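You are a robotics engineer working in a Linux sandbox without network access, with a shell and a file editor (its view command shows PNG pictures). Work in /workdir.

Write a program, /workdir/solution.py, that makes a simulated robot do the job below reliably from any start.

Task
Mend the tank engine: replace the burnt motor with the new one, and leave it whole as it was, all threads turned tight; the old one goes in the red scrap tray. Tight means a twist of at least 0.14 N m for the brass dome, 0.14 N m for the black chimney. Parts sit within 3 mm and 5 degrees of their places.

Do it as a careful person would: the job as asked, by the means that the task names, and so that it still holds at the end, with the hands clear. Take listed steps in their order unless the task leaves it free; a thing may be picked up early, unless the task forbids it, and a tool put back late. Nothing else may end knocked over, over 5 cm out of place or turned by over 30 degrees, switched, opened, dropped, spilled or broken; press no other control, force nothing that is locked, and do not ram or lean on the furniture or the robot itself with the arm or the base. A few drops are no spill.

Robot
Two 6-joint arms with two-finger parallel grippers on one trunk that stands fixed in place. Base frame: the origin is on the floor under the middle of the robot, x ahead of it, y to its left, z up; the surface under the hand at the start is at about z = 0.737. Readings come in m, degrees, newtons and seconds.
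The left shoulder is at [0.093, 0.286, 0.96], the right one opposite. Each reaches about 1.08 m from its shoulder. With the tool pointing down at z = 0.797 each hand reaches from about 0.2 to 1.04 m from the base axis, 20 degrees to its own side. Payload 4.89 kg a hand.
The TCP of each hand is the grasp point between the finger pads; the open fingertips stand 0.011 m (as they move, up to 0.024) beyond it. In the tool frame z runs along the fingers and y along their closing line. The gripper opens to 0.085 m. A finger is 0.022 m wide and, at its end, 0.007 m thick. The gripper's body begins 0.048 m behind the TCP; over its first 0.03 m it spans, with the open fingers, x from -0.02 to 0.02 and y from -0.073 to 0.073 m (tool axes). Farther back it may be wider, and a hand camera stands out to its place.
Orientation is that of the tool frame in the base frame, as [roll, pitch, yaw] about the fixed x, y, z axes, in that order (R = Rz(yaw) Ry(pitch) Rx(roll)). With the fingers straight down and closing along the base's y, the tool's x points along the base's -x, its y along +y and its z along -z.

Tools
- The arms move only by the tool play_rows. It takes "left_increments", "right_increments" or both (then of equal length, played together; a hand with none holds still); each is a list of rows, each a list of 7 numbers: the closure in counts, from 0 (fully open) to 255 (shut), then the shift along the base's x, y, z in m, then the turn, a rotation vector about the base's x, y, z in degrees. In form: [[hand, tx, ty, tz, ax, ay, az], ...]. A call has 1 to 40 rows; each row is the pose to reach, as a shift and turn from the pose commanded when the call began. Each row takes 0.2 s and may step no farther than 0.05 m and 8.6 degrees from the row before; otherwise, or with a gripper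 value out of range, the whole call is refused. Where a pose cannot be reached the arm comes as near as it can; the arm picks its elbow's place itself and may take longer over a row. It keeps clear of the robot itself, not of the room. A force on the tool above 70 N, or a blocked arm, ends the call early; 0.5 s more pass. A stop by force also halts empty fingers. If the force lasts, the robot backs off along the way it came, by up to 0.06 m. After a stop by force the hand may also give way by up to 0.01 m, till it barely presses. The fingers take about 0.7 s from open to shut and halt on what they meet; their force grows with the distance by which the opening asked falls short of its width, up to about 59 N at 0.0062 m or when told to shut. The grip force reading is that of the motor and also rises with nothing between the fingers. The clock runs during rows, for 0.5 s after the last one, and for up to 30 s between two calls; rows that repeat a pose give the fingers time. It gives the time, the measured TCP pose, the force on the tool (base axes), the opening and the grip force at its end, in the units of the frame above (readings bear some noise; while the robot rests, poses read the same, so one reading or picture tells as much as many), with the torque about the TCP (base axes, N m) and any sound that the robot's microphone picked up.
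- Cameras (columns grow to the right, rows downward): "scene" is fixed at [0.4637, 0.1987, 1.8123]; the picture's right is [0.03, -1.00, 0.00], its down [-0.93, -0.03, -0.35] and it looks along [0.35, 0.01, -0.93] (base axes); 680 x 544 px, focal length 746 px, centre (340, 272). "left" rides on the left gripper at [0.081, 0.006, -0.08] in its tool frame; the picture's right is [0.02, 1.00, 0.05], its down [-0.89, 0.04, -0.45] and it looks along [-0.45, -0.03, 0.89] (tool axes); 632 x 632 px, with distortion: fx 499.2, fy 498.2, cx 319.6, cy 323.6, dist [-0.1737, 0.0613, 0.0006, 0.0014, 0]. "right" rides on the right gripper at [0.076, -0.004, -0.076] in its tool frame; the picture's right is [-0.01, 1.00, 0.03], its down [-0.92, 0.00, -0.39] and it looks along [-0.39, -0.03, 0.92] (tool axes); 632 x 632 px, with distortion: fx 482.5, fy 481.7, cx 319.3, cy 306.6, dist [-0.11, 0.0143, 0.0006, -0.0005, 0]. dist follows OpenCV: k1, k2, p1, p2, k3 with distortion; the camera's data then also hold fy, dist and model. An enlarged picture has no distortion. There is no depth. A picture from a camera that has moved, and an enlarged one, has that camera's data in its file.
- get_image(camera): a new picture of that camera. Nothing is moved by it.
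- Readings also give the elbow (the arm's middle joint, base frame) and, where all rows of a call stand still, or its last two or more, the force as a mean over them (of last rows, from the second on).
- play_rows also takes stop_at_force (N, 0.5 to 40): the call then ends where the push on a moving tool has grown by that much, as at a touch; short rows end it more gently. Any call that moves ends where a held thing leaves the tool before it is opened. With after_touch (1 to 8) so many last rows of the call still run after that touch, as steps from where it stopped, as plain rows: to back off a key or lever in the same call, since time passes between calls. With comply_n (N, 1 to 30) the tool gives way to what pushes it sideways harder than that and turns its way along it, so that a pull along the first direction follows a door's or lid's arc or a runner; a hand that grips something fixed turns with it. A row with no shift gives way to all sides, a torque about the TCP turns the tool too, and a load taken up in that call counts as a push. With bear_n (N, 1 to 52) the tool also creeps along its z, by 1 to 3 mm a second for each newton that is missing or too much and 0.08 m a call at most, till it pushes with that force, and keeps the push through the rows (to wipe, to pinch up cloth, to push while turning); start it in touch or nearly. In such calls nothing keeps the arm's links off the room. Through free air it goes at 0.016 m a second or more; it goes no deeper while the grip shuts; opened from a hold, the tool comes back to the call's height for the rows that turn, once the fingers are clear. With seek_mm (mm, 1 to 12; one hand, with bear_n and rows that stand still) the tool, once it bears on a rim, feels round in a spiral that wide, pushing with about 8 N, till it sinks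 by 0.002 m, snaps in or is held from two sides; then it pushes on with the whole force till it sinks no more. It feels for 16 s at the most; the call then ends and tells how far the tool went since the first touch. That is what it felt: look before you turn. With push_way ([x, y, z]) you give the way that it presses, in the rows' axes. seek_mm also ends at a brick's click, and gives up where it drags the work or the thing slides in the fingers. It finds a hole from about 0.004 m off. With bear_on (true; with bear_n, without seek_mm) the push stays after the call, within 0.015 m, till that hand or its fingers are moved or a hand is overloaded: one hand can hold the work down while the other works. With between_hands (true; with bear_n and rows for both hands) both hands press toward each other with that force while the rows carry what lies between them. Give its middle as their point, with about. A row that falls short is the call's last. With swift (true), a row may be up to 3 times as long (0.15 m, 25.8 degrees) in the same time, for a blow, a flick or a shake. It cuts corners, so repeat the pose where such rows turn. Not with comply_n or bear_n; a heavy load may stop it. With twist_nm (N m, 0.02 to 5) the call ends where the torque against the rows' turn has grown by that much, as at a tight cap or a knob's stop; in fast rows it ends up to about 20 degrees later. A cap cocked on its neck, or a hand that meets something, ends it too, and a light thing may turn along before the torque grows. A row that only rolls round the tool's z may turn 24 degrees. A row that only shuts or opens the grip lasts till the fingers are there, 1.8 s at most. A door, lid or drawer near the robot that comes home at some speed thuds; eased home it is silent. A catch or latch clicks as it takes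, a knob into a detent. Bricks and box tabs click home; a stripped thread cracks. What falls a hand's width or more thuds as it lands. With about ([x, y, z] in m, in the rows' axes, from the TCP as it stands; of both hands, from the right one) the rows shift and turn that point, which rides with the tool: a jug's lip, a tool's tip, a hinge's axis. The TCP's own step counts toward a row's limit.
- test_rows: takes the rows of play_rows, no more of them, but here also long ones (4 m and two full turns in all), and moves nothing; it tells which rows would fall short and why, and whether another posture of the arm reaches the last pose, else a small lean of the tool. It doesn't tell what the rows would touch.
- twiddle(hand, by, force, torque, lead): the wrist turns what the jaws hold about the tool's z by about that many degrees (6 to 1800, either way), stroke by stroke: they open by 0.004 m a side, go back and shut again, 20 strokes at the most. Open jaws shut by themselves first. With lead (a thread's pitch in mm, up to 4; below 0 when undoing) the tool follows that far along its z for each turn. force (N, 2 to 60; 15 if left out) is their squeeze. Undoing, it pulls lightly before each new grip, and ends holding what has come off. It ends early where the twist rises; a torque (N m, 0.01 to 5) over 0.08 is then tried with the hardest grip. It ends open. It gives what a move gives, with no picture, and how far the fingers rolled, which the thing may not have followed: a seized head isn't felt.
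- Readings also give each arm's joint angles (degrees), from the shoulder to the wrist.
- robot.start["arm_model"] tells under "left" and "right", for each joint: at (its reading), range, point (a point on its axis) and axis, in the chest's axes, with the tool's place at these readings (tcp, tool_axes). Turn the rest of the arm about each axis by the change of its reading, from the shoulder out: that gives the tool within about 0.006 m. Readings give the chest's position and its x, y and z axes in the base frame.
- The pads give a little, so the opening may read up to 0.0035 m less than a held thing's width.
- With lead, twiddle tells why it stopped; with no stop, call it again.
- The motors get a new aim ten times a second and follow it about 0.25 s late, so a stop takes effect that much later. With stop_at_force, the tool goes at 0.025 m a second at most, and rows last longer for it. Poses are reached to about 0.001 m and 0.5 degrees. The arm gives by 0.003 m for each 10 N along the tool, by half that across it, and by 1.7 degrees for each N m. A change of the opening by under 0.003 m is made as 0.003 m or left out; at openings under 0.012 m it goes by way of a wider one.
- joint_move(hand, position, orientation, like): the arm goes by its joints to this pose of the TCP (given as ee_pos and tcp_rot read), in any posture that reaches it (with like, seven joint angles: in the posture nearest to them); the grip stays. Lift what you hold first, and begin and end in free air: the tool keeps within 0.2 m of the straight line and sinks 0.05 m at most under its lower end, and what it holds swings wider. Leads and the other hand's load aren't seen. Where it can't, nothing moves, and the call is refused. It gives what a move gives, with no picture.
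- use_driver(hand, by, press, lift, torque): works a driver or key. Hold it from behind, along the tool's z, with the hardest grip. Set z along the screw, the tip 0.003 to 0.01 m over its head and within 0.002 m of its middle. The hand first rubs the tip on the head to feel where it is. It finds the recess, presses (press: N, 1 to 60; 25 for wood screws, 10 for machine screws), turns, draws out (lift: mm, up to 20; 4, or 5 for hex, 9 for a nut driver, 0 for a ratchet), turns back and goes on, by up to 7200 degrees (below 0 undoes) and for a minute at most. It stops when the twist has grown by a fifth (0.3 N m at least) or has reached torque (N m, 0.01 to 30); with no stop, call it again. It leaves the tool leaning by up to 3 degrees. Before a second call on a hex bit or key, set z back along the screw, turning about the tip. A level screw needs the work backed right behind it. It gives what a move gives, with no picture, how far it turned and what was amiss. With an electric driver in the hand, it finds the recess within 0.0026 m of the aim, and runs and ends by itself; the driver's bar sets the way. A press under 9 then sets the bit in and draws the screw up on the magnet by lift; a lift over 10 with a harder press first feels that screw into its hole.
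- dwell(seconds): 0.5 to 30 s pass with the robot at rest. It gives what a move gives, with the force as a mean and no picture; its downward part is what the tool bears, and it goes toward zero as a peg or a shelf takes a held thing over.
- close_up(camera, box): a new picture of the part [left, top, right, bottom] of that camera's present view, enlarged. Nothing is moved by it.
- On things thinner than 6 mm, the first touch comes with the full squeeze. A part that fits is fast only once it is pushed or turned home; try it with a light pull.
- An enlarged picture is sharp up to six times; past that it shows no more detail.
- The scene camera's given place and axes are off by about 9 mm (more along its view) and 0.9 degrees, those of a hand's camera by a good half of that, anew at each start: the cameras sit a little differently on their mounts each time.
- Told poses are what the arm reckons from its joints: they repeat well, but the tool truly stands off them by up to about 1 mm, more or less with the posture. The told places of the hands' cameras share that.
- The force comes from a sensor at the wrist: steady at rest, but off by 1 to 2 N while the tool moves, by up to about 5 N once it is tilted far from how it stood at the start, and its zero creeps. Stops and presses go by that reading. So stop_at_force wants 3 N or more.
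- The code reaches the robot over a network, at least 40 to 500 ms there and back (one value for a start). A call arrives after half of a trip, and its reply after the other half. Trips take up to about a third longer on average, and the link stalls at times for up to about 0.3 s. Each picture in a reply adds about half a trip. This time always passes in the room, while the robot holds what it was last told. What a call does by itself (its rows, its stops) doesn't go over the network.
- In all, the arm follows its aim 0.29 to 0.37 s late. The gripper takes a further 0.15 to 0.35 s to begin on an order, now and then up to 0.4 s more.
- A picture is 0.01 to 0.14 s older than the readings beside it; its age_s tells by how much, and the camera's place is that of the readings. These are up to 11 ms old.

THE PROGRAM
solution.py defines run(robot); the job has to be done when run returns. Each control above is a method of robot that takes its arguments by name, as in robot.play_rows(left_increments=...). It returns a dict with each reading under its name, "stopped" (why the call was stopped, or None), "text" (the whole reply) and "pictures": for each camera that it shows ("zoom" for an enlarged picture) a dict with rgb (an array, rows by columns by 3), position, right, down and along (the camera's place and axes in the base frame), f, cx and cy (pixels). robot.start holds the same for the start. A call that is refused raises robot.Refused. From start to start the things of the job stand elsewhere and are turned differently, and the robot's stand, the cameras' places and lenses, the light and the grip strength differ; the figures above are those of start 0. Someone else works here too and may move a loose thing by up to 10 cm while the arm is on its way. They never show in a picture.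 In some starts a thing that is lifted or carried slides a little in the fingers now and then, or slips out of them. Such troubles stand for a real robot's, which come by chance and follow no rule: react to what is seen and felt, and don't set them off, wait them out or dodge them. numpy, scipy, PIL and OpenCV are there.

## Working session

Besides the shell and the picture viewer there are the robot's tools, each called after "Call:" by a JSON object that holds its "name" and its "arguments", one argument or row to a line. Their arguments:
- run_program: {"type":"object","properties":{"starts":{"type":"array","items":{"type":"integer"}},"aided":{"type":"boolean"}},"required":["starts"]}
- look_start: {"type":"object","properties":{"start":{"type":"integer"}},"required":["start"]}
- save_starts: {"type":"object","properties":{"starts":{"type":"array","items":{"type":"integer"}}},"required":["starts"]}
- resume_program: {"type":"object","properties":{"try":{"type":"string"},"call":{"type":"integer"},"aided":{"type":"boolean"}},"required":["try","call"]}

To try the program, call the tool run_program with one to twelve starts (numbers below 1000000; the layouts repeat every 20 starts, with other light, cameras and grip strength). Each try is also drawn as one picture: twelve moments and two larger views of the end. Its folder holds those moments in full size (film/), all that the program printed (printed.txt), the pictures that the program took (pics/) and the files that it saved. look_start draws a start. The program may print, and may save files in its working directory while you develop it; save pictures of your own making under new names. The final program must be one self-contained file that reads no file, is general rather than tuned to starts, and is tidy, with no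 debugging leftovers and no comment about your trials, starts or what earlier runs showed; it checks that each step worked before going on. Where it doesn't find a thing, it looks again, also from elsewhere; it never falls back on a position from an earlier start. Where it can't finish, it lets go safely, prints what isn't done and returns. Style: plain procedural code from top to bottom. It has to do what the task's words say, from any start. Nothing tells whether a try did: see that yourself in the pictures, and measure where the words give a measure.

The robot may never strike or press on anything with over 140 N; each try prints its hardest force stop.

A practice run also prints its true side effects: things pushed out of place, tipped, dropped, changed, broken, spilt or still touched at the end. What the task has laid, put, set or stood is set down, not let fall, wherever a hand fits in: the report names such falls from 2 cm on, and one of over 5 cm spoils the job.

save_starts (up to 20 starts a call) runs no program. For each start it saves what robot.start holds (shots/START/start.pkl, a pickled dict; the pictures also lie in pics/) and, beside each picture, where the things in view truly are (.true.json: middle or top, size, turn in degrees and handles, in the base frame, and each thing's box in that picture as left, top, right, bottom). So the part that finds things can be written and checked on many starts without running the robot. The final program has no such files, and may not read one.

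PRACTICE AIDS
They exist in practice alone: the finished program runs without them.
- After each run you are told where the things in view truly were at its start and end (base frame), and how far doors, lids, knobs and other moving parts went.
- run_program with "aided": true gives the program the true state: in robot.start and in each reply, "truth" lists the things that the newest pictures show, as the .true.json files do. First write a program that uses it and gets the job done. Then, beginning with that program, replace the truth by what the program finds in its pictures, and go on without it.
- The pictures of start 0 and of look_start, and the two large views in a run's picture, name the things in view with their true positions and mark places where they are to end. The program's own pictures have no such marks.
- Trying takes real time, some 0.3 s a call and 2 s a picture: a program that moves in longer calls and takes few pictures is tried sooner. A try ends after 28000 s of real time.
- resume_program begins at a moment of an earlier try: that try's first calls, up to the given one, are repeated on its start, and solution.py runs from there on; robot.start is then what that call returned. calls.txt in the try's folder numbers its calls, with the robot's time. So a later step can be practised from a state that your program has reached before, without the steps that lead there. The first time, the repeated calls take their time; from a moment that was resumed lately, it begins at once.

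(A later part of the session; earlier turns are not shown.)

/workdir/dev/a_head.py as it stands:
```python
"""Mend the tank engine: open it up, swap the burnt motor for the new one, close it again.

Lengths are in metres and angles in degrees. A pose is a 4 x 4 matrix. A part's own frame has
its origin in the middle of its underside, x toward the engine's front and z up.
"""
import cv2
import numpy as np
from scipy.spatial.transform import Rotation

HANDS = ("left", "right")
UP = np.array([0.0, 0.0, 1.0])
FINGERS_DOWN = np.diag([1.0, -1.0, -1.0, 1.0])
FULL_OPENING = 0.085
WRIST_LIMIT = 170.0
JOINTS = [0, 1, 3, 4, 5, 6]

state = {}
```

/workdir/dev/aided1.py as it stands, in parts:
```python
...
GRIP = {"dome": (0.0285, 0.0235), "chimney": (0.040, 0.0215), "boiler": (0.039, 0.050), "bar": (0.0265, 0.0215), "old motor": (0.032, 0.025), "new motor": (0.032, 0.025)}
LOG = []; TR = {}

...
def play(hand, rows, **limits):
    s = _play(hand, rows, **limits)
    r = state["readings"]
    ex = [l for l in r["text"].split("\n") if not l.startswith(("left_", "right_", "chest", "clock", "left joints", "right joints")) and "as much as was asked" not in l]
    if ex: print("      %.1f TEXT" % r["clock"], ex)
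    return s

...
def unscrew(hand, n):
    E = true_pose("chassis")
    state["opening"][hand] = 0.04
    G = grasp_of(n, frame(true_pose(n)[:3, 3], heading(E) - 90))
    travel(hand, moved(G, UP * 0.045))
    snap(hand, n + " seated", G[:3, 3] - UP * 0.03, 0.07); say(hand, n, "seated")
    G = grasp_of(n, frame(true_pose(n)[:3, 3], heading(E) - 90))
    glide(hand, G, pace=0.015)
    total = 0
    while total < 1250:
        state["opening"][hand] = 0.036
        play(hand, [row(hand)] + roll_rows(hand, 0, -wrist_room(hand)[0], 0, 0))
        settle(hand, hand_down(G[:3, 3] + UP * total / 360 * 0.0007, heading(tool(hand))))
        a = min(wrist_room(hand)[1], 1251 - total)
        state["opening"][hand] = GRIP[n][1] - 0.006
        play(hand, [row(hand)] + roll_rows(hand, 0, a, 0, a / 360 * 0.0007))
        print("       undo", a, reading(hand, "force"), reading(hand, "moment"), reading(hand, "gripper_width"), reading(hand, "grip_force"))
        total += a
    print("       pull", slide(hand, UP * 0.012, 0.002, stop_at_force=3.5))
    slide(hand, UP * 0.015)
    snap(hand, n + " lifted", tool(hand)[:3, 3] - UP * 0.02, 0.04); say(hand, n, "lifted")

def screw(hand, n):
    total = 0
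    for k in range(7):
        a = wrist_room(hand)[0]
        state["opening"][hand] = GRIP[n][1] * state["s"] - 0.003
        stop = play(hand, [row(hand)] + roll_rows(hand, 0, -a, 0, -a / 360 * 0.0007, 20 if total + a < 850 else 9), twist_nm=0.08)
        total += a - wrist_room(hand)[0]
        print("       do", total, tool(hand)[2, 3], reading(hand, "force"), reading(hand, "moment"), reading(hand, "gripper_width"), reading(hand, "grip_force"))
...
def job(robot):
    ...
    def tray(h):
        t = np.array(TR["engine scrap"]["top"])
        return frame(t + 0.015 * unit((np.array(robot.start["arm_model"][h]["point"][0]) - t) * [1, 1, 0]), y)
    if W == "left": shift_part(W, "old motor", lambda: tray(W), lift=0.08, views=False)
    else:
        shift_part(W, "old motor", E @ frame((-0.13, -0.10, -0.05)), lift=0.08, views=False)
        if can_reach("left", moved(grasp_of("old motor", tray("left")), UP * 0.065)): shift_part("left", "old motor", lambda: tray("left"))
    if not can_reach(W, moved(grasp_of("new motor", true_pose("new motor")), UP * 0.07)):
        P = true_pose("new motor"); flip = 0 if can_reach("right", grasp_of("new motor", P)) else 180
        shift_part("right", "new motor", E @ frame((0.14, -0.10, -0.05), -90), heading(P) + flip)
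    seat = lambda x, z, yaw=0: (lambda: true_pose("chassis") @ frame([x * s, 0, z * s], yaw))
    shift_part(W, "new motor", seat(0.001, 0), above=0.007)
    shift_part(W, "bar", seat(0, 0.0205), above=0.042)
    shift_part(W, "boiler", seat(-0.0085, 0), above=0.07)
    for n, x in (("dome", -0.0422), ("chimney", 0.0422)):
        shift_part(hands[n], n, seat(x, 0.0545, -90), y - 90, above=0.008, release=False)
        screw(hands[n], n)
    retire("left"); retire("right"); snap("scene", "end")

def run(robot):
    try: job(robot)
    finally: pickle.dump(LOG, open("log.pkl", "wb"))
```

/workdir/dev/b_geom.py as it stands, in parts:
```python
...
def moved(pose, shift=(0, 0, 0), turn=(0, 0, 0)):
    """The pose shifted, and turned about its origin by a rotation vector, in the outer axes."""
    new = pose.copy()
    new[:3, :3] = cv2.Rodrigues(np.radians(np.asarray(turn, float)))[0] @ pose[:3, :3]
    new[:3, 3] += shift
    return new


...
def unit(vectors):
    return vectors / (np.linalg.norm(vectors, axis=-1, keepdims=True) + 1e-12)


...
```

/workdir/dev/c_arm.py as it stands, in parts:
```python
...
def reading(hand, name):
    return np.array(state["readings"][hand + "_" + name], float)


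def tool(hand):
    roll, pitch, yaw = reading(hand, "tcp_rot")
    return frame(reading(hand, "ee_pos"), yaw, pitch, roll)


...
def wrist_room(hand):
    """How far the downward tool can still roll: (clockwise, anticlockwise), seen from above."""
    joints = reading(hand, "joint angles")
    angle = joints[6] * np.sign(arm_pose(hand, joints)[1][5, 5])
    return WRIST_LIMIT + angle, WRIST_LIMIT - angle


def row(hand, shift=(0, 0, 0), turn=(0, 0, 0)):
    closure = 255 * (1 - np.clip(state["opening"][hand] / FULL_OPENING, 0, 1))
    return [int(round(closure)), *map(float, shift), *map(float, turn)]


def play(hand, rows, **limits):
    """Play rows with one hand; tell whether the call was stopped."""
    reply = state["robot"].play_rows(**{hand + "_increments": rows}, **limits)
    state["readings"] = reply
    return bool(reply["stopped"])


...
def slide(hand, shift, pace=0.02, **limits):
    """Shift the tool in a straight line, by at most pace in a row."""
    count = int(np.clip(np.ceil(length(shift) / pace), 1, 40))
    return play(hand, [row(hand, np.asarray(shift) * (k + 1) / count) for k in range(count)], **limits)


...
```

```bash
cd /workdir; grep -v "stops so far" runs/009_start8/printed.txt | head -24 | cut -c1-170; for s in 1 7 13; do echo == $s; grep -E "TEXT|LOST|pull|put left" runs/009_start$s/printed.txt | grep -v "torque grew" | cut -c1-150 | tr -s ' ' | tr '\n' ';'; echo; grep -E "gripped|lifted| over " runs/009_start$s/printed.txt | sed 's/ at .*//; s/inhand//' | cut -c8- | tr -s ' ' | tr '\n' ';'; echo; done; ls runs/009_start1
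```

```text
  18.4 dome      seated   inhand [-0.5  0.5 62. ] tilt 0 at [0.716, 0.176, 0.857] 175.0 w 0.0403 F [-0.2 -0.7 -0.3]
       undo 340.1 [-0.2 -0.3 -0.6] [0.   0.04 0.  ] 0.0228 28.5
       undo 340.1 [ 0.3  0.9 -0.7] [-0.08  0.02 -0.01] 0.0228 30.7
       undo 340.3 [ 2.7  0.8 -0.3] [-0.03 -0.05 -0.01] 0.0223 31.1
       undo 230.5 [0.4 0.4 0.4] [-0.06  0.04  0.  ] 0.0228 31.0
       pull False
  62.2 dome      lifted   inhand [-0.5  0.2 17. ] tilt 0 at [0.716, 0.176, 0.886] -14.0 w 0.0228 F [ 0.1 -0.3 -1.3]
  65.2 dome      over     inhand [ 0.4  0.3 17. ] tilt 0 at [0.625, 0.162, 0.766] -57.0 w 0.0228 F [ 0.4  0.4 -0.5]
       put left 1.4
  70.5 dome      placed   inhand [-0.5  0.3 81.8] tilt 0 at [0.626, 0.162, 0.756] -58.0 w 0.0391 F [ 0.   0.2 -0.4]
  72.7 chimney   seated   inhand [ 0.2 -0.2 67.9] tilt 0 at [0.727, 0.094, 0.862] -82.0 w 0.0391 F [ 0.3 -0.1  0.1]
       undo 340.0 [-0.1 -0.9  0.1] [ 0.04  0.03 -0.02] 0.0211 31.2
       undo 339.9 [ 0.7 -0.1  0.6] [-0.01  0.01 -0.02] 0.0216 31.6
       undo 340.3 [ 0.1  0.6 -0.8] [-0.08  0.02 -0.01] 0.0216 31.5
       undo 230.79999999999995 [-0.1  0.6 -0.5] [-0.04 -0.01 -0.01] 0.0216 31.3
       pull True
 115.6 chimney   lifted   inhand [ 1.2 -0.1 23.1] tilt 4 at [0.726, 0.095, 0.873] 89.0 w 0.0216 F [  0.8   5.9 -15.3]
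 118.4 chimney   over     inhand [-0.   1.6 18.2] tilt 9 at [0.645, 0.075, 0.85] 57.0 w 0.0211 F [0.  3.4 2.8]
       put left 92.3
 122.9 chimney   placed   inhand [ 5.2  6.8 75.4] tilt 10 at [0.64, 0.079, 0.859] 60.0 w 0.0379 F [ 0.8  0.2 -0.3]
 125.6 boiler    hover    inhand [-0.1  0.4 92.9] tilt 10 at [0.657, 0.125, 0.814] -103.0 w 0.0696 F [0.1 0.3 0. ]
 130.6 boiler    gripped  inhand [-0.2  0.3 13.7] tilt 10 at [0.657, 0.125, 0.814] -103.0 w 0.0511 F [ 1.6 -0.7  0.5]
 132.9 boiler    lifted   inhand [ 0.   0.4 14.2] tilt 10 at [0.657, 0.125, 0.893] -103.0 w 0.0511 F [ -0.1   0.1 -12.3]
 135.5 boiler    over     inhand [-0.3  0.2  9.4] tilt 1 at [0.518, 0.115, 0.799] -82.0 w 0.0497 F [ 6.   2.2 46.8]
== 1
 pull False; put left 0.7; pull False; put left 1.0; put left 1.2; put left 0.5; 194.6 TEXT ['stopped in row 5 (right hand): the held thing left the tool; the commanded pose is now the measured one']; put left 1.0; put left -0.4; put left 4.4; put left 4.3; put left 4.5; put left 4.3; put left 4.1; put left 4.2; put left -1.4; put left 0.8; put left -0.4; put left 4.0; put left 4.0; put left 5.1; put left 5.1; put left 5.1; put left -1.1; put left -0.8;
dome lifted [-0.3 0.6 16.7] tilt 0;dome over [-0.1 -0.2 17. ] tilt 0;chimney lifted [ 0.6 0. 22.8] tilt 0;chimney over [-0.3 0.1 23.8] tilt 1;boiler gripped [ 0.5 -0.3 12.4] tilt 0;boiler lifted [ 0.2 0.6 12.8] tilt 0;boiler over [-0.1 0.5 13. ] tilt 1;bar gripped [-0.2 0.8 21. ] tilt 0;bar lifted [-0.1 0.2 21. ] tilt 0;bar over [-0.7 -0.4 21.7] tilt 0;old motor gripped [-5.3 -0.3 21.6] tilt 0;old motor lifted [-4.8 -0.3 64.4] tilt 0;old motor gripped [-5.8 0.1 22. ] tilt 0;old motor lifted [-4.7 0.2 22.1] tilt 0;old motor over [-4.8 0.5 22.3] tilt 0;old motor gripped [-5.2 -0.6 21.9] tilt 0;old motor lifted [-6.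 0.2 21.8] tilt 0;old motor over [-5.9 -0.2 22.1] tilt 0;new motor gripped [-4.7 0.3 22.3] tilt 0;new motor lifted [-5.2 -0.6 22.6] tilt 0;new motor over [-4.7 0.2 23. ] tilt 0;bar gripped [ 0.1 0.1 20.8] tilt 0;bar lifted [ 0.1 0.4 20.6] tilt 0;bar over [-0.2 0.5 21. ] tilt 0;boiler gripped [ 0.4 -0.2 12.8] tilt 0;boiler lifted [ 0.1 0.1 13.5] tilt 0;boiler over [-0.1 0.5 13. ] tilt 0;dome gripped [-0.5 0.3 16.9] tilt 0;dome lifted [-0.8 0.5 17. ] tilt 0;dome over [-1. 0.1 17.9] tilt 0;chimney gripped [-0.3 -0. 22.9] tilt 0;chimney lifted [-1.3 -0. 22.9] tilt 0;chimney over [-0.4 -0.1 23.3] tilt 0;
== 7
 pull False; put left -0.6; pull False; put left -0.2; put left -1.3; put left -1.2; put left -0.5; put left 4.8; put left -0.5; put left -0.3; put left -0.2; put left 0.0; put left -0.2;
dome lifted [-0.3 -0.2 17.2] tilt 0;dome over [-0. -0.1 17.5] tilt 0;chimney lifted [ 0.1 0.2 23. ] tilt 0;chimney over [ 0.2 0.1 22.6] tilt 0;boiler gripped [ 0.7 -0.6 11.6] tilt 0;boiler lifted [ 0.6 -0.2 11.7] tilt 0;boiler over [ 0.6 0.3 11.9] tilt 1;bar gripped [-1.1 0.1 20.8] tilt 0;bar lifted [-1.1 0. 21.4] tilt 0;bar over [-0.4 -0.3 21.5] tilt 0;old motor gripped [-6.1 -0.5 22. ] tilt 0;old motor lifted [-6.2 -0.1 21.8] tilt 0;old motor over [-6.9 -0.8 22.2] tilt 0;new motor gripped [-5.9 -0.2 21.3] tilt 0;new motor lifted [-5.3 -0.1 20.7] tilt 0;new motor over [-5.5 -0.1 23.9] tilt 1;bar gripped [-0.1 0.3 21. ] tilt 0;bar lifted [-0.2 0.3 20.7] tilt 0;bar over [-0.1 -0.3 21.2] tilt 0;boiler gripped [ 0.3 -0.5 12.4] tilt 0;boiler lifted [ 0.2 0.2 12.6] tilt 0;boiler over [-0.3 -0. 12.6] tilt 0;dome gripped [-0. -0.1 16. ] tilt 0;dome lifted [ 0.1 -0.1 16. ] tilt 0;dome over [-0.3 -0.8 16.3] tilt 1;chimney gripped [ 0.9 -0.1 21.9] tilt 0;chimney lifted [ 0.7 -0.2 22.2] tilt 0;chimney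 over [ 0.6 -0. 22.3] tilt 0;
== 13
 pull False; put left 0.8; pull False; put left 1.5; put left 1.2; put left 1.7; put left 2.0; put left 0.0; put left 5.4; put left 5.8; put left 5.5; put left 5.4; put left 5.4; put left -0.1; put left 0.4; put left -0.7; put left -0.6; put left 0.4;
dome lifted [ 0.4 -0.3 17.6] tilt 0;dome over [ 0.9 0. 18. ] tilt 1;chimney lifted [ 0.6 -0.3 23.2] tilt 0;chimney over [ 0.4 -0. 23.6] tilt 0;boiler gripped [-0.2 0.4 13.8] tilt 0;boiler lifted [-1.1 -0.4 14.1] tilt 0;boiler over [-0.7 -0.5 14.2] tilt 1;bar gripped [ 0.1 0.7 21.2] tilt 0;bar lifted [-0.2 0.3 21. ] tilt 0;bar over [-0.1 -0.1 21.1] tilt 0;old motor gripped [-5.3 -0.2 22.8] tilt 0;old motor lifted [-4.5 0.1 23.1] tilt 0;old motor over [-5.6 -0.2 22.4] tilt 1;old motor gripped [-5.9 -0.5 21.5] tilt 0;old motor lifted [-6.2 -0.2 20.6] tilt 0;old motor over [-6.2 0.4 21. ] tilt 0;new motor gripped [-5.7 -0.5 21.9] tilt 0;new motor lifted [-5.5 -0.5 21.7] tilt 0;new motor over [-5.3 0.5 21.5] tilt 1;bar gripped [-0.1 0.2 21.9] tilt 0;bar lifted [-0.3 -0.1 22.3] tilt 0;bar over [-0.6 0.8 21.8] tilt 0;boiler gripped [ 0.2 -0.2 13.7] tilt 0;boiler lifted [ 0.8 0.1 13.5] tilt 0;boiler over [ 0.7 0.1 14. ] tilt 0;dome gripped [-0.8 0.3 16.7] tilt 0;dome lifted [-1.3 -0.5 16.5] tilt 0;dome over [-0.6 0.4 17.4] tilt 0;chimney gripped [-0.4 0.1 23.2] tilt 0;chimney lifted [-0.6 0.1 22.9] tilt 0;chimney over [-1.4 -0.4 22.7] tilt 1;
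calls.txt
film
film.png
log.pkl
pics
printed.txt
solution.py
```

```bash
cd /workdir; python3 - <<'EOF'
s=open('dev/aided1.py').read()
s=s.replace('''    while total < 1250:
''','''    while True:
''').replace("a = min(wrist_room(hand)[1], 1251 - total)","a = wrist_room(hand)[1] - 25")
s=s.replace('''        total += a
    print("       pull", slide(hand, UP * 0.012, 0.002, stop_at_force=3.5))
''','''        total += a
        if total > 900:
            f0 = reading(hand, "force")[2]; z0 = tool(hand)[2, 3]
            play(hand, [row(hand, UP * 0.0015)] * 3)
            f1 = reading(hand, "force")[2]
            print("       pull", total, round(f1 - f0, 1), round(tool(hand)[2, 3] - z0, 4))
            if f1 - f0 > -2.0:
                if not slide(hand, UP * 0.010, 0.002, stop_at_force=3.0): break
                print("       pull stop", reading(hand, "force")[2] - f0, tool(hand)[2, 3] - z0)
                slide(hand, UP * (z0 - tool(hand)[2, 3]))
            else: slide(hand, -UP * 0.0015)
''')
s=s.replace("seat(0.001, 0)","seat(0.0, 0)").replace("t + 0.015 *","t + 0.008 *")
s=s.replace("LOG = []; TR = {}",'''LOG = []; TR = {}; CALLS = []
OUT = open("out.txt", "w")
def print(*a): OUT.write(" ".join(map(str, a)) + "\\n"); OUT.flush()''')
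s=s.replace('''    if ex: print(''','''    CALLS.append({k: v for k, v in r.items() if k not in ("pictures", "text")})
    if ex: print(''').replace('''pickle.dump(LOG, open("log.pkl", "wb"))''','''pickle.dump(LOG, open("log.pkl", "wb")); pickle.dump(CALLS, open("calls.pkl", "wb"))''')
s=s.replace('''    try: job(robot)
''','''    try: job(robot)
    except Exception as e:
        import traceback; print(traceback.format_exc())
''')
open('dev/aided1.py','w').write(s)
EOF
cat dev/a_head.py dev/b_geom.py dev/c_arm.py dev/aided1.py > solution.py
```

```text
(no output)
```

Call:
{"name": "run_program", "arguments": {
  "starts": [2,3,4,5,6,9,10,11,15,16,17,19],
  "aided": true
}}

```text
start 2: the program ran to its end; ended at 424 s after 253 calls; force stops 0; side effects: none; picture: runs/010_start2/film.png
truly, at the start (base frame, m): new motor middle [0.709, -0.339, 0.759], turned -97.0 degrees; saddle tank boiler middle [0.832, -0.158, 0.824], turned -101.0 degrees; brass dome middle [0.839, -0.125, 0.861], turned -101.0 degrees; black chimney middle [0.823, -0.206, 0.867], turned 48.0 degrees; engine scrap top [0.951, 0.123, 0.753], turned -57.0 degrees; tank engine chassis middle [0.837, -0.133, 0.813], turned -101.0 degrees
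truly, at the end (base frame, m): saddle tank boiler middle [0.832, -0.158, 0.824], turned -102.0 degrees; brass dome middle [0.839, -0.126, 0.861], turned -114.0 degrees; black chimney middle [0.822, -0.206, 0.867], turned 89.0 degrees; burnt motor middle [0.758, -0.014, 0.759], turned -101.0 degrees; engine scrap top [0.951, 0.123, 0.753], turned -57.0 degrees

start 3: the program ran to its end; ended at 522 s after 298 calls; force stops 0; side effects: none; picture: runs/010_start3/film.png
truly, at the start (base frame, m): new motor middle [0.712, -0.357, 0.77], turned 79.0 degrees; saddle tank boiler middle [0.767, -0.154, 0.832], turned -98.0 degrees; brass dome middle [0.771, -0.122, 0.868], turned -98.0 degrees; black chimney middle [0.76, -0.201, 0.874], turned 131.0 degrees; engine scrap top [0.88, 0.108, 0.764], turned 170.0 degrees; tank engine chassis middle [0.77, -0.13, 0.821], turned -98.0 degrees; red scrap tray middle [0.88, 0.108, 0.771], turned 170.0 degrees; engine project board middle [0.788, -0.132, 0.775], turned -98.0 degrees
truly, at the end (base frame, m): brass clamp bar middle [0.766, -0.163, 0.832], turned -99.0 degrees; saddle tank boiler middle [0.767, -0.154, 0.832], turned -99.0 degrees; brass dome middle [0.771, -0.123, 0.868], turned 114.0 degrees; black chimney middle [0.76, -0.202, 0.874], turned -13.0 degrees; burnt motor middle [0.873, 0.116, 0.773], turned -98.0 degrees; engine scrap top [0.88, 0.108, 0.764], turned 170.0 degrees

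start 4: the program ran to its end; ended at 482 s after 282 calls; force stops 0; side effects: none; picture: runs/010_start4/film.png
truly, at the start (base frame, m): new motor middle [0.728, -0.212, 0.758], turned 121.0 degrees; saddle tank boiler middle [0.754, -0.012, 0.823], turned -91.0 degrees; brass dome middle [0.754, 0.021, 0.86], turned -91.0 degrees; black chimney middle [0.753, -0.062, 0.866], turned -91.0 degrees; engine scrap top [0.839, 0.289, 0.751], turned -89.0 degrees; red scrap tray middle [0.839, 0.289, 0.759], turned -89.0 degrees; tank engine chassis middle [0.754, 0.013, 0.812], turned -91.0 degrees
truly, at the end (base frame, m): brass clamp bar middle [0.754, -0.02, 0.823], turned -91.0 degrees; saddle tank boiler middle [0.754, -0.011, 0.823], turned -91.0 degrees; brass dome middle [0.755, 0.022, 0.86], turned 19.0 degrees; black chimney middle [0.753, -0.061, 0.866], turned 25.0 degrees; burnt motor middle [0.832, 0.296, 0.761], turned -91.0 degrees; engine scrap top [0.839, 0.289, 0.751], turned -89.0 degrees

start 5: the program ran to its end; ended at 425 s after 253 calls; force stops 0; side effects: none; picture: runs/010_start5/film.png
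truly, at the start (base frame, m): new motor middle [0.723, -0.447, 0.77], turned 51.0 degrees; saddle tank boiler middle [0.774, -0.253, 0.836], turned -105.0 degrees; brass dome middle [0.782, -0.22, 0.874], turned -34.0 degrees; black chimney middle [0.761, -0.302, 0.88], turned -105.0 degrees; engine scrap top [0.91, 0.009, 0.763], turned -69.0 degrees; tank engine chassis middle [0.78, -0.228, 0.824], turned -105.0 degrees
truly, at the end (base frame, m): saddle tank boiler middle [0.773, -0.252, 0.836], turned -105.0 degrees; brass dome middle [0.782, -0.22, 0.874], turned -6.0 degrees; black chimney middle [0.76, -0.301, 0.88], turned -79.0 degrees; burnt motor middle [0.71, -0.105, 0.77], turned -105.0 degrees; engine scrap top [0.91, 0.009, 0.763], turned -69.0 degrees

start 6: the program ran to its end; ended at 256 s after 132 calls; force stops 0; side effects: none; picture: runs/010_start6/film.png
truly, at the start (base frame, m): new motor middle [0.738, -0.229, 0.77], turned -12.0 degrees; saddle tank boiler middle [0.757, 0.027, 0.836], turned -77.0 degrees; brass dome middle [0.749, 0.059, 0.873], turned -77.0 degrees; black chimney middle [0.768, -0.022, 0.88], turned 173.0 degrees; engine scrap top [0.763, 0.33, 0.764], turned 127.0 degrees; red scrap tray middle [0.763, 0.33, 0.771], turned 127.0 degrees; tank engine chassis middle [0.751, 0.052, 0.824], turned -77.0 degrees; engine project board middle [0.77, 0.056, 0.776], turned -77.0 degrees
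truly, at the end (base frame, m): new motor middle [0.721, -0.236, 0.77], turned -171.0 degrees; brass clamp bar middle [0.455, -0.042, 0.752], turned -77.0 degrees; saddle tank boiler middle [0.552, -0.019, 0.772], turned -77.0 degrees; brass dome middle [0.662, 0.037, 0.771], turned 34.0 degrees; black chimney middle [0.682, -0.046, 0.777], turned -72.0 degrees; burnt motor middle [0.754, 0.336, 0.774], turned -77.0 degrees; engine scrap top [0.763, 0.33, 0.764], turned 127.0 degrees; engine project board middle [0.77, 0.056, 0.776], turned -77.0 degrees; tank engine chassis middle [0.751, 0.051, 0.824], turned -77.0 degrees; tug leaflet middle [0.623, -0.451, 0.566], turned -77.0 degrees; engine leaflet middle [1.028, 0.115, 0.879], turned -77.0 degrees

start 9: the program ran to its end; ended at 469 s after 250 calls; force stops 0; side effects: none; picture: runs/010_start9/film.png
truly, at the start (base frame, m): new motor middle [0.732, -0.118, 0.763], turned 4.0 degrees; saddle tank boiler middle [0.738, 0.171, 0.827], turned -81.0 degrees; brass dome middle [0.733, 0.203, 0.864], turned -81.0 degrees; black chimney middle [0.746, 0.122, 0.87], turned -81.0 degrees; engine scrap top [0.775, 0.446, 0.757], turned -85.0 degrees; tank engine chassis middle [0.734, 0.196, 0.816], turned -81.0 degrees; red scrap tray middle [0.775, 0.446, 0.764], turned -85.0 degrees; engine project board middle [0.753, 0.199, 0.768], turned -81.0 degrees
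truly, at the end (base frame, m): saddle tank boiler middle [0.738, 0.17, 0.827], turned -81.0 degrees; brass dome middle [0.733, 0.203, 0.864], turned -142.0 degrees; black chimney middle [0.746, 0.122, 0.87], turned -132.0 degrees; burnt motor middle [0.766, 0.451, 0.767], turned -81.0 degrees; engine scrap top [0.775, 0.446, 0.757], turned -85.0 degrees

start 10: the program ran to its end; ended at 524 s after 311 calls; force stops 0; side effects: none; picture: runs/010_start10/film.png
truly, at the start (base frame, m): new motor middle [0.774, -0.083, 0.757], turned 135.0 degrees; saddle tank boiler middle [0.759, 0.19, 0.821], turned -76.0 degrees; brass dome middle [0.751, 0.222, 0.858], turned 23.0 degrees; black chimney middle [0.771, 0.143, 0.864], turned -119.0 degrees; engine scrap top [0.752, 0.485, 0.751], turned 169.0 degrees; tank engine chassis middle [0.753, 0.214, 0.81], turned -76.0 degrees; red scrap tray middle [0.752, 0.485, 0.759], turned 169.0 degrees
truly, at the end (base frame, m): brass clamp bar middle [0.841, 0.195, 0.753], turned -47.0 degrees; saddle tank boiler middle [0.758, 0.188, 0.821], turned -77.0 degrees; brass dome middle [0.751, 0.22, 0.858], turned -106.0 degrees; black chimney middle [0.77, 0.141, 0.863], turned 168.0 degrees; burnt motor middle [0.743, 0.489, 0.761], turned -76.0 degrees; engine scrap top [0.752, 0.485, 0.751], turned 169.0 degrees

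start 11: the program ran to its end; ended at 293 s after 142 calls; force stops 0; side effects: none; picture: runs/010_start11/film.png
truly, at the start (base frame, m): new motor middle [0.539, -0.387, 0.764], turned -147.0 degrees; saddle tank boiler middle [0.705, -0.18, 0.832], turned -98.0 degrees; brass dome middle [0.709, -0.148, 0.869], turned 32.0 degrees; black chimney middle [0.698, -0.229, 0.875], turned -98.0 degrees; engine scrap top [0.802, 0.076, 0.763], turned 6.0 degrees; tank engine chassis middle [0.708, -0.156, 0.821], turned -98.0 degrees
truly, at the end (base frame, m): new motor middle [0.538, -0.387, 0.763], turned -146.0 degrees; brass clamp bar middle [0.398, -0.136, 0.751], turned -98.0 degrees; saddle tank boiler middle [0.498, -0.149, 0.771], turned -98.0 degrees; brass dome middle [0.62, -0.136, 0.77], turned 93.0 degrees; black chimney middle [0.608, -0.22, 0.776], turned -76.0 degrees; burnt motor middle [0.624, -0.041, 0.769], turned -98.0 degrees; engine scrap top [0.802, 0.076, 0.763], turned 6.0 degrees; tank engine chassis middle [0.708, -0.156, 0.821], turned -98.0 degrees; engine project board middle [0.727, -0.158, 0.774], turned -98.0 degrees; red scrap tray middle [0.802, 0.076, 0.771], turned 6.0 degrees; engine leaflet middle [0.99, -0.17, 0.878], turned -99.0 degrees

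start 15: the program ran to its end; ended at 518 s after 296 calls; force stops 0; side effects: none; picture: runs/010_start15/film.png
truly, at the start (base frame, m): new motor middle [0.764, -0.048, 0.767], turned 31.0 degrees; saddle tank boiler middle [0.728, 0.172, 0.826], turned -75.0 degrees; brass dome middle [0.72, 0.203, 0.863], turned -75.0 degrees; black chimney middle [0.74, 0.126, 0.868], turned -147.0 degrees; engine scrap top [0.743, 0.454, 0.761], turned 22.0 degrees; red scrap tray middle [0.743, 0.454, 0.769], turned 22.0 degrees; tank engine chassis middle [0.722, 0.196, 0.816], turned -75.0 degrees
truly, at the end (base frame, m): saddle tank boiler middle [0.727, 0.172, 0.826], turned -81.0 degrees; brass dome middle [0.722, 0.204, 0.863], turned -31.0 degrees; black chimney middle [0.735, 0.125, 0.867], turned -44.0 degrees; burnt motor middle [0.734, 0.459, 0.771], turned -75.0 degrees; engine scrap top [0.743, 0.454, 0.761], turned 22.0 degrees; red scrap tray middle [0.743, 0.454, 0.769], turned 22.0 degrees

start 16: the program ran to its end; ended at 528 s after 289 calls; force stops 0; side effects: none; picture: runs/010_start16/film.png
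truly, at the start (base frame, m): new motor middle [0.674, -0.043, 0.748], turned 84.0 degrees; saddle tank boiler middle [0.795, 0.151, 0.826], turned -81.0 degrees; brass dome middle [0.79, 0.184, 0.864], turned -81.0 degrees; black chimney middle [0.803, 0.103, 0.87], turned -143.0 degrees; engine scrap top [0.822, 0.46, 0.756], turned -112.0 degrees; tank engine chassis middle [0.791, 0.176, 0.815], turned -81.0 degrees
truly, at the end (base frame, m): saddle tank boiler middle [0.795, 0.153, 0.826], turned -82.0 degrees; brass dome middle [0.79, 0.185, 0.864], turned 52.0 degrees; black chimney middle [0.802, 0.103, 0.869], turned 44.0 degrees; burnt motor middle [0.813, 0.465, 0.766], turned -81.0 degrees; engine scrap top [0.822, 0.46, 0.756], turned -112.0 degrees

start 17: the program ran to its end; ended at 439 s after 277 calls; force stops 0; side effects: none; picture: runs/010_start17/film.png
truly, at the start (base frame, m): new motor middle [0.714, -0.464, 0.77], turned -160.0 degrees; saddle tank boiler middle [0.767, -0.295, 0.836], turned -101.0 degrees; brass dome middle [0.774, -0.262, 0.875], turned -12.0 degrees; black chimney middle [0.758, -0.345, 0.881], turned -40.0 degrees; engine scrap top [0.907, -0.015, 0.763], turned -55.0 degrees; tank engine chassis middle [0.772, -0.269, 0.825], turned -101.0 degrees
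truly, at the end (base frame, m): saddle tank boiler middle [0.767, -0.295, 0.836], turned -101.0 degrees; brass dome middle [0.774, -0.262, 0.875], turned 138.0 degrees; black chimney middle [0.757, -0.345, 0.881], turned 121.0 degrees; burnt motor middle [0.693, -0.151, 0.77], turned -101.0 degrees; engine scrap top [0.907, -0.015, 0.763], turned -55.0 degrees

start 19: the program ran to its end; ended at 480 s after 273 calls; force stops 0; side effects: none; picture: runs/010_start19/film.png
truly, at the start (base frame, m): new motor middle [0.706, -0.184, 0.752], turned -3.0 degrees; saddle tank boiler middle [0.852, 0.024, 0.828], turned -88.0 degrees; brass dome middle [0.851, 0.056, 0.865], turned 145.0 degrees; black chimney middle [0.854, -0.023, 0.87], turned -88.0 degrees; engine scrap top [0.9, 0.318, 0.759], turned -94.0 degrees
truly, at the end (base frame, m): saddle tank boiler middle [0.852, 0.025, 0.828], turned -88.0 degrees; brass dome middle [0.851, 0.057, 0.864], turned 97.0 degrees; black chimney middle [0.853, -0.023, 0.87], turned -26.0 degrees; burnt motor middle [0.893, 0.325, 0.769], turned -88.0 degrees; engine scrap top [0.9, 0.318, 0.759], turned -94.0 degrees
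```

```bash
cd /workdir; cat > dev/summ1.py <<'EOF'
import sys,re,numpy as np,glob
for R in sys.argv[1:]:
    print("==",R)
    last={}; pos={}; pulls=[]; puts=[]; dos=[]; prev=''
    for l in open(R+'/out.txt'):
        m=re.match(r'\s*([\d.]+) (.{9}) (\w+)\s+inhand \[(.*?)\] tilt (\d+) at \[(.*?)\] (\S+)',l)
        if m:
            t,n,tag,ih,tilt,at,yaw=m.groups(); n=n.strip(); ih=np.array(ih.split(),float); at=np.array(at.split(','),float)
            if tag in('lifted','over') and n in last and (np.abs(ih-last[n]).max()>1.9 or int(tilt)>2): print('  slide',t,n,tag,(ih-last[n]).round(1),'tilt',tilt)
            if tag in('wide','hover','gripped') and n in pos and np.abs(at-pos[n]).max()>0.0025: print('  moved',t,n,tag,((at-pos[n])*1000).round(),'tilt',tilt,yaw)
            if tag=='lost': print('  ',l.strip()[:120])
            if tag in('gripped','lifted','over'): last[n]=ih
            else: last.pop(n,None)
            pos[n]=at
        elif 'TEXT' in l and 'torque grew' not in l: print('  ',l.strip()[:130].replace('; the commanded pose is now the measured one',''))
        elif 'Error' in l: print('  ',l.strip())
        elif 'pull' in l: pulls.append('/'.join(x[:5] for x in l.split()[1:3]))
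        elif 'put left' in l: puts.append(l.split()[-1])
        elif l.strip().startswith('tight') and prev.strip().startswith('do'): dos.append(prev.split()[1][:6])
        prev=l
    print('  pulls',*pulls); print('  puts',*puts[5:]); print('  do',*dos)
EOF
python3 dev/summ1.py runs/010_*
```

```text
== runs/010_start10
  moved 251.6 bar gripped [ 0. 74.  0.] tilt 0 -76.0
  slide 253.1 bar lifted [-0.3 -0.1 30.4] tilt 0
  pulls 944.3/-2.7 1259./-0.7 945.0/-0.4
  puts 5.8 6.0 6.1 6.2 6.0 6.1 6.3 4.9 5.1 5.2 4.9 4.9 4.7 37.6 24.9 25.2 69.7 69.5 69.6 -0.3 0.2 0.5
  do 1253.9 1250.3
== runs/010_start11
  slide 258.8 old motor lifted [ 0.  -0.1 29.6] tilt 0
  slide 275.4 old motor lifted [-0.1  0.2 30. ] tilt 0
  slide 292.2 old motor lifted [-0.4  0.8 29.3] tilt 0
   raise RuntimeError("pick " + n)
   RuntimeError: pick old motor
  pulls 945.0/-0.6 944.9/-3.1 1260./-0.3
  puts
  do
== runs/010_start15
  pulls 945.5/-6.2 1260./-0.8 944.6/0.1
  puts 4.9 5.0 4.8 4.9 4.8 4.9 5.0 4.5 4.5 4.7 37.6 38.0 37.0 4.5 -0.8 -0.6 4.8 4.7 4.8 -1.2
  do 1066.2 1066.0
== runs/010_start16
  slide 192.4 bar over [-0.8  0.1  2.7] tilt 0
  slide 213.9 old motor over [ 0.1 -0.1  3.4] tilt 0
  pulls 945.0/-3.0 1259./-5.8 1574./-1.0 945.3/-3.2 1260./-0.7
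  puts 5.9 5.7 5.8 5.9 5.5 5.8 5.6 5.7 5.6 5.4 5.2 0.2 -0.1 1.2 1.3
  do 1304.7 1304.0
== runs/010_start17
  pulls 944.9/-1.0 944.7/0.0
  puts 5.8 5.9 5.6 6.1 5.8 6.0 5.9 5.4 5.8 5.7 40.7 5.7 0.6 -0.3 -0.6 6.6 0.1
  do 983.90 984.1
== runs/010_start19
  pulls 945.1/-0.4 944.9/-2.6 1259./-0.5
  puts 5.1 4.9 4.9 5.0 5.0 5.1 -0.3 0.2 0.5 1.5 6.4 6.5 0.4
  do 1215.6 1028.5
== runs/010_start2
  pulls 944.7/-5.4 1259./-0.9 944.9/-0.4
  puts 6.0 6.1 6.1 6.0 6.0 0.2 39.6 -0.2 -0.8 -0.4 0.8
  do 1097.4 1094.9
== runs/010_start3
   172.7 TEXT ['stopped in row 6 (right hand): the held thing left the tool']
  slide 172.7 bar lifted [-0.2 -0.1 47.9] tilt 0
  slide 304.6 bar over [0.3 0.3 2. ] tilt 0
  pulls 945.5/-3.0 1260./-1.1 945.0/-3.0 1260./-0.2
  puts 0.2 5.6 5.7 5.7 5.6 1.3 0.2 4.2 3.7 68.9 -0.1 0.9 0.4
  do 1230.7 1233.1
== runs/010_start4
  pulls 945.4/-5.7 1260./-0.8 945.4/-2.9 1260./-0.7
  puts 0.1 5.2 5.3 5.2 5.3 5.2 5.3 -0.5 -0.8 -0.1 -0.9 5.2 4.1 -1.1
  do 978.7 977.89
== runs/010_start5
  slide 218.7 new motor over [-2.  -0.1  0.9] tilt 1
  pulls 945.4/-3.1 1260./-0.6 945.0/-5.3 1259./-0.3
  puts 5.7 5.9 5.7 5.7 0.0 0.3 0.8 0.9 0.2
  do 1058.1 1062.2
== runs/010_start6
  moved 252.3 new motor hover [ 13. -59.   0.] tilt 0 -170.0
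  moved 255.2 new motor hover [  9. -38.   0.] tilt 0 -171.0
   raise RuntimeError("a pose is out of the %s arm's reach" % hand)
   RuntimeError: a pose is out of the left arm's reach
  pulls 945.3/-0.7 944.8/-0.1
  puts -0.3
  do
== runs/010_start9
  slide 203.9 old motor over [-0.1  0.1  4.4] tilt 1
  pulls 945.5/-2.7 1260./-1.2 944.9/-5.3 1260./-0.2
  puts 5.7 -0.1 -0.1 0.0 -0.1 5.5 5.3 -0.5
  do 1184.3 1181.9
```

```bash
cd /workdir; grep "old motor" runs/010_start11/out.txt | tail -13 | head -8| cut -c1-150; grep -E "tight|placed" runs/010_start15/out.txt | tail -22| cut -c1-110; cat > dev/data.py <<'EOF'
import pickle, glob, cv2, numpy as np
def load(R):
    L = pickle.load(open(R + "/log.pkl", "rb"))
    fs = sorted(f for f in glob.glob(R + "/pics/*.png") if not f.split("/")[-1].startswith("000_"))
    fs.sort(key=lambda f: int(f.split("/")[-1].split("_")[0]))
    assert len(fs) == len(L), (R, len(fs), len(L))
    for e, f in zip(L, fs): e["file"] = f
    return L
def pic(e):
    p = dict(e["pic"]); p["rgb"] = cv2.imread(e["file"])[:, :, ::-1].copy(); return p
def mont(ims, out, cols, size):
    o = []
    for im in ims:
        lab = None
        if isinstance(im, tuple): im, lab = im
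        s = size / max(im.shape[:2]); im = cv2.resize(im, None, fx=s, fy=s, interpolation=cv2.INTER_AREA if s < 1 else cv2.INTER_CUBIC)
        if im.ndim == 2: im = np.dstack([im] * 3)
        c = np.zeros((size, size, 3), np.uint8); c[:im.shape[0], :im.shape[1]] = im[:size, :size]
        if lab: cv2.putText(c, lab, (3, 12), 0, 0.4, (0, 255, 255), 1)
        o.append(c)
    while len(o) % cols: o.append(np.zeros_like(o[0]))
    cv2.imwrite(out, np.vstack([np.hstack(o[i:i + cols]) for i in range(0, len(o), cols)])[:, :, ::-1])
EOF
python3 - <<'EOF'
import sys; sys.path.insert(0,'dev')
from data import *
L=load('runs/010_start11'); ims=[(pic(e)['rgb'],e['tag']) for e in L[-11:-7]]
L=load('runs/010_start15'); ims+=[(pic(e)['rgb'],e['tag']) for e in [L[2],L[5],L[6],L[-1]]]
mont(ims,'tmp/a.png',4,420)
EOF
```

```text
 250.0 old motor hover    inhand [-4.4 -0.1 83.9] tilt 0 at [0.624, -0.041, 0.769] -98.0 w 0.0451 F [-0.8  0.3  0.3]
 256.2 old motor gripped  inhand [-5.2 -0.  36.4] tilt 0 at [0.624, -0.041, 0.769] -98.0 w 0.0173 F [-0.5  0.  -0.4]
 258.8 old motor lifted   inhand [-5.2 -0.1 66. ] tilt 0 at [0.624, -0.041, 0.769] -98.0 w 0.0173 F [-0.9  0.3  0.1]
 262.5 old motor wide     inhand [ -3.1  -3.7 169.9] tilt 0 at [0.624, -0.041, 0.769] -98.0 w 0.0451 F [-0.4  0.4  0.1]
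 266.2 old motor hover    inhand [-5.2 -0.  84.2] tilt 0 at [0.624, -0.041, 0.769] -98.0 w 0.0451 F [-1.  -0.5  0.3]
 273.0 old motor gripped  inhand [-5.4 -0.7 33.4] tilt 0 at [0.624, -0.041, 0.769] -98.0 w 0.0173 F [-0.5  0.3  0.2]
 275.4 old motor lifted   inhand [-5.5 -0.5 63.4] tilt 0 at [0.624, -0.041, 0.769] -98.0 w 0.0173 F [-0.2 -0.1  0.6]
 279.1 old motor wide     inhand [ -3.9  -4.2 169.9] tilt 0 at [0.624, -0.041, 0.769] -98.0 w 0.0451 F [-0.1  0.3 -0.1]
 152.8 boiler    placed   inhand [ 0.7 -0.5 94.7] tilt 0 at [0.525, 0.12, 0.769] -75.0 w 0.0663 F [ 0.   0.6 -
 175.0 bar       placed   inhand [-0.9  0.6 86. ] tilt 0 at [0.428, 0.093, 0.75] -75.0 w 0.0375 F [ 0.1  0.5 -
 197.3 old motor placed   inhand [-4.7 -1.2 87.6] tilt 0 at [0.734, 0.459, 0.771] -75.0 w 0.0409 F [ 0.5  0.7 
 262.3 new motor placed   inhand [-2.9  0.9 95. ] tilt 9 at [0.727, 0.167, 0.814] -76.0 w 0.0409 F [-0.2  0.7 
 325.7 bar       placed   inhand [ -1.6   0.7 127.2] tilt 7 at [0.729, 0.164, 0.833] -77.0 w 0.0375 F [ 0.2  0
 353.2 boiler    placed   inhand [-1.  -0.2 93.4] tilt 1 at [0.726, 0.171, 0.826] -77.0 w 0.0663 F [ 0.2  0.5 
       tight 0.19 145.4
       tight 0.19 143.4
       tight 0.2 141.5
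       tight 0.22 139.5
       tight 0.24 137.6
       tight 0.26 135.4
 423.0 dome      tight    inhand [-0.8  1.1 62.1] tilt 1 at [0.72, 0.202, 0.862] -28.0 w 0.04 F [ 0.1  0.2 -0.
       tight 0.11 145.6
       tight 0.2 143.7
       tight 0.18 141.6
       tight 0.19 139.8
       tight 0.21 137.7
       tight 0.22 135.5
       tight 0.23 133.8
       tight 0.26 131.7
 514.2 chimney   tight    inhand [ 0.   0.7 68.7] tilt 1 at [0.735, 0.125, 0.867] -44.0 w 0.0403 F [ 0.2  0.  
```

View /workdir/tmp/a.png

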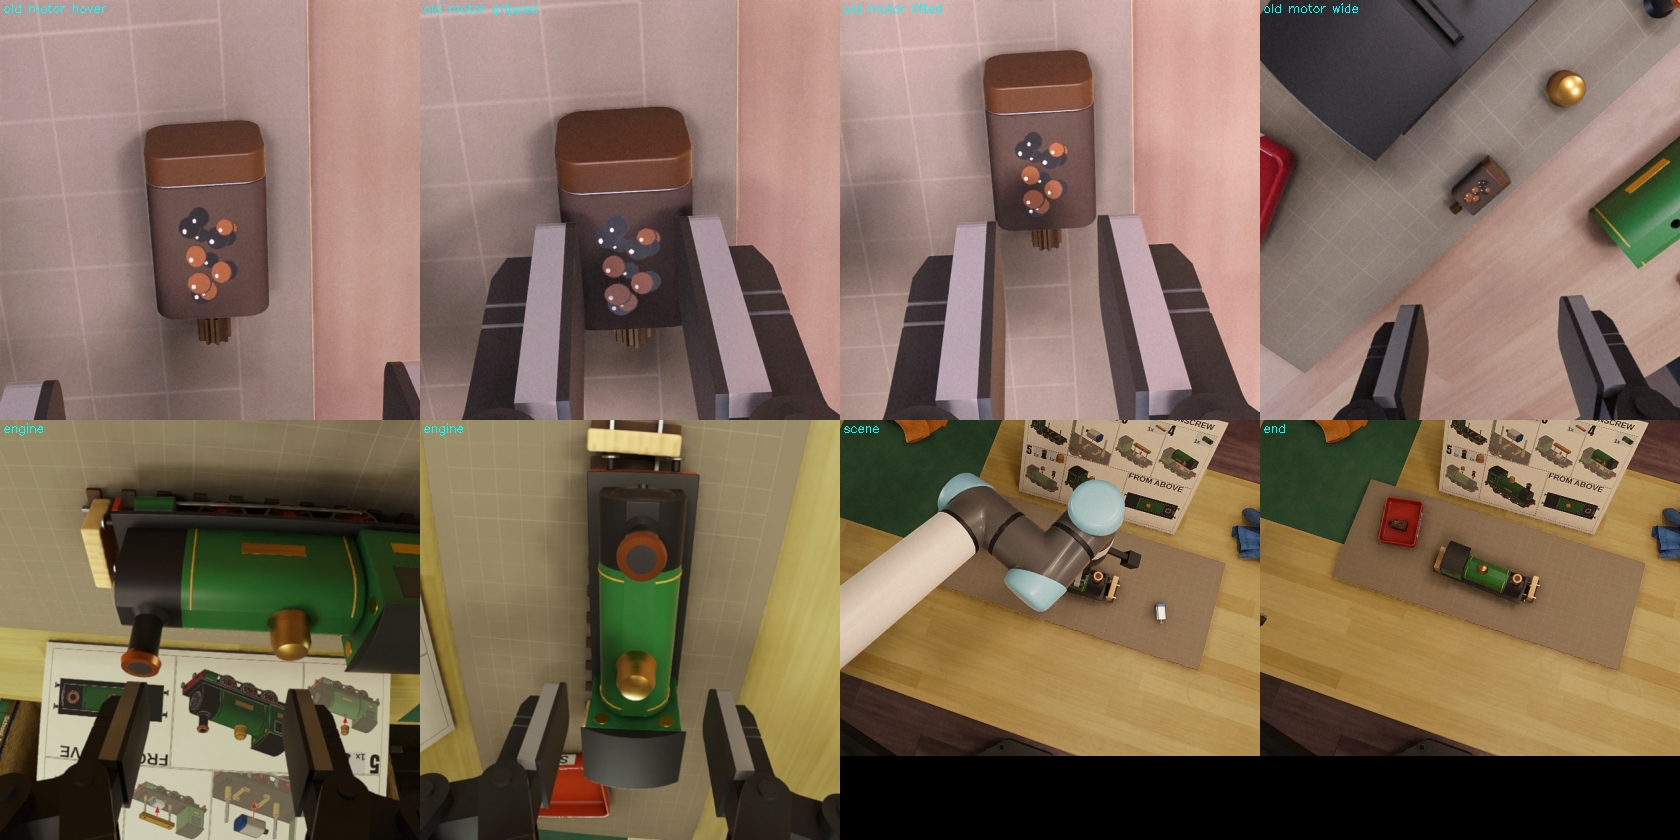

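```bash
cd /workdir; cat > dev/ba.py <<'EOF'
import sys; sys.path.insert(0,'dev')
from data import *
exec(open('dev/a_head.py').read()+open('dev/b_geom.py').read())
from scipy.optimize import least_squares
def campose(p):
    T=np.eye(4); R=np.array([p["right"],p["down"],p["along"]]).T; u,_,v=np.linalg.svd(R); T[:3,:3]=u@v; T[:3,3]=p["position"]; return T
def norm(p,xy):
    K=np.array([[p['f'],0,p['cx']],[0,p.get('fy',p['f']),p['cy']],[0,0,1]])
    return cv2.undistortPointsIter(xy.reshape(-1,1,2).astype(float),K,np.array(p.get('dist',np.zeros(5)),float),None,None,(3,30,1e-9)).reshape(-1,2)
def ba(R, off=0.5):
    L=[e for e in load(R) if e['tag']=='engine']
    P=[pic(e) for e in L]; C=[campose(p) for p in P]
    sift=cv2.SIFT_create(3000,contrastThreshold=0.01,enable_precise_upscale=True)
    F=[]
    for p in P:
        k,d=sift.detectAndCompute(cv2.cvtColor(p['rgb'],cv2.COLOR_RGB2GRAY),None)
        F.append((unit(np.c_[norm(p,np.array([x.pt for x in k])+off),np.ones(len(k))]),d))
    M=[]
    for i in range(len(P)):
        for j in range(i+1,len(P)):
            for a,b in cv2.BFMatcher().knnMatch(F[i][1],F[j][1],k=2):
                if a.distance<0.75*b.distance: M.append((i,j,F[i][0][a.queryIdx],F[j][0][a.trainIdx]))
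    I,J,A,B=[np.array(x) for x in zip(*M)]
    def res(x):
        D=moved(np.eye(4),x[:3]/1000,x[3:]); T=np.array([c@D for c in C])
        a=np.einsum('nij,nj->ni',T[I,:3,:3],A); b=np.einsum('nij,nj->ni',T[J,:3,:3],B); t=unit(T[J,:3,3]-T[I,:3,3])
        return 500*np.sum(np.cross(a,b)*t,1)/np.sqrt((np.cross(t,a)**2).sum(1)+(np.cross(t,b)**2).sum(1))
    x=np.zeros(6)
    for sc in (10,3,1,0.4):
        r=least_squares(lambda x:np.r_[res(x),x[:3]/50,x[3:]/5],x,loss='cauchy',f_scale=sc); x=r.x
    e=res(x); inl=np.abs(e)<1
    return x,inl.sum(),e[inl].std(),np.sqrt(np.diag(np.linalg.inv(r.jac.T@r.jac)))*0.35, L[0]['cam']
if __name__=='__main__':
    out={}
    for R in sorted(glob.glob('runs/009_*')+glob.glob('runs/010_*')):
        x,n,s,sd,h=ba(R); out[R]=x
        print(R[5:],h,x.round(2),n,round(s,2),sd.round(2))
    pickle.dump(out,open('tmp/ba.pkl','wb'))
EOF
python3 dev/ba.py
```

```text
009_start1 right [ 1.237e+01 -2.200e-01 -1.940e+02 -9.000e-02  4.000e-02 -3.000e-02] 291 0.32 [2.220e+00 5.300e-01 5.098e+01 6.000e-02 4.000e-02 9.000e-02]
009_start13 right [ -14.75   45.12 -315.41   -0.75   -0.32    0.49] 448 0.33 [3.630e+00 1.167e+01 8.947e+01 4.000e-02 4.000e-02 6.000e-02]
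009_start7 left [  5.92 -13.55 119.14  -1.36  -1.06  -0.79] 252 0.4 [0.08 0.28 1.7  0.07 0.06 0.09]
009_start8 left [ -3.     2.74 -20.49  -0.56   0.14  -0.08] 469 0.29 [ 0.37  1.08 10.33  0.06  0.04  0.05]
010_start10 left [ -0.24   2.66 -14.29  -0.16   0.26   0.14] 376 0.31 [0.8  0.32 8.39 0.05 0.04 0.08]
010_start11 right [ -5.15   4.84 -52.3    0.66  -0.34   0.54] 433 0.36 [ 0.34  2.18 16.28  0.05  0.04  0.05]
010_start15 left [-5.61 -2.95 -9.33 -0.47 -0.07  0.28] 447 0.3 [0.41 0.76 9.17 0.05 0.03 0.06]
010_start16 left [ -0.11  -2.81 -47.39  -0.52  -0.15   0.64] 177 0.3 [ 0.85  1.56 32.82  0.06  0.05  0.09]
010_start17 right [ 2.47 -0.22 -6.53 -0.51  0.03  0.25] 364 0.33 [ 0.15  0.38 11.88  0.05  0.03  0.06]
010_start19 left [-7.07 -2.36  0.07 -0.23 -0.35  0.22] 306 0.29 [0.55 0.3  3.84 0.06 0.05 0.09]
010_start2 right [ -2.17   7.38 -26.63  -0.31  -0.14   0.37] 307 0.29 [0.24 0.83 7.65 0.05 0.04 0.06]
010_start3 right [ 2.77  4.88 51.5  -0.13  0.24 -0.66] 276 0.32 [0.18 0.3  9.83 0.05 0.03 0.06]
010_start4 right [ 4.53  4.72 -9.38 -0.41 -0.   -0.14] 365 0.28 [ 0.94  1.12 12.98  0.04  0.04  0.06]
010_start5 right [-3.02  2.89  8.29  0.08  0.51 -0.51] 326 0.29 [0.55 0.37 7.03 0.07 0.03 0.06]
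010_start6 left [-0.11  3.18 19.01 -0.02 -0.33 -0.52] 336 0.36 [0.26 0.32 4.82 0.08 0.04 0.08]
010_start9 left [  1.41   1.08 -14.16  -0.11  -0.6   -0.08] 345 0.32 [0.55 0.54 8.36 0.06 0.04 0.07]
```

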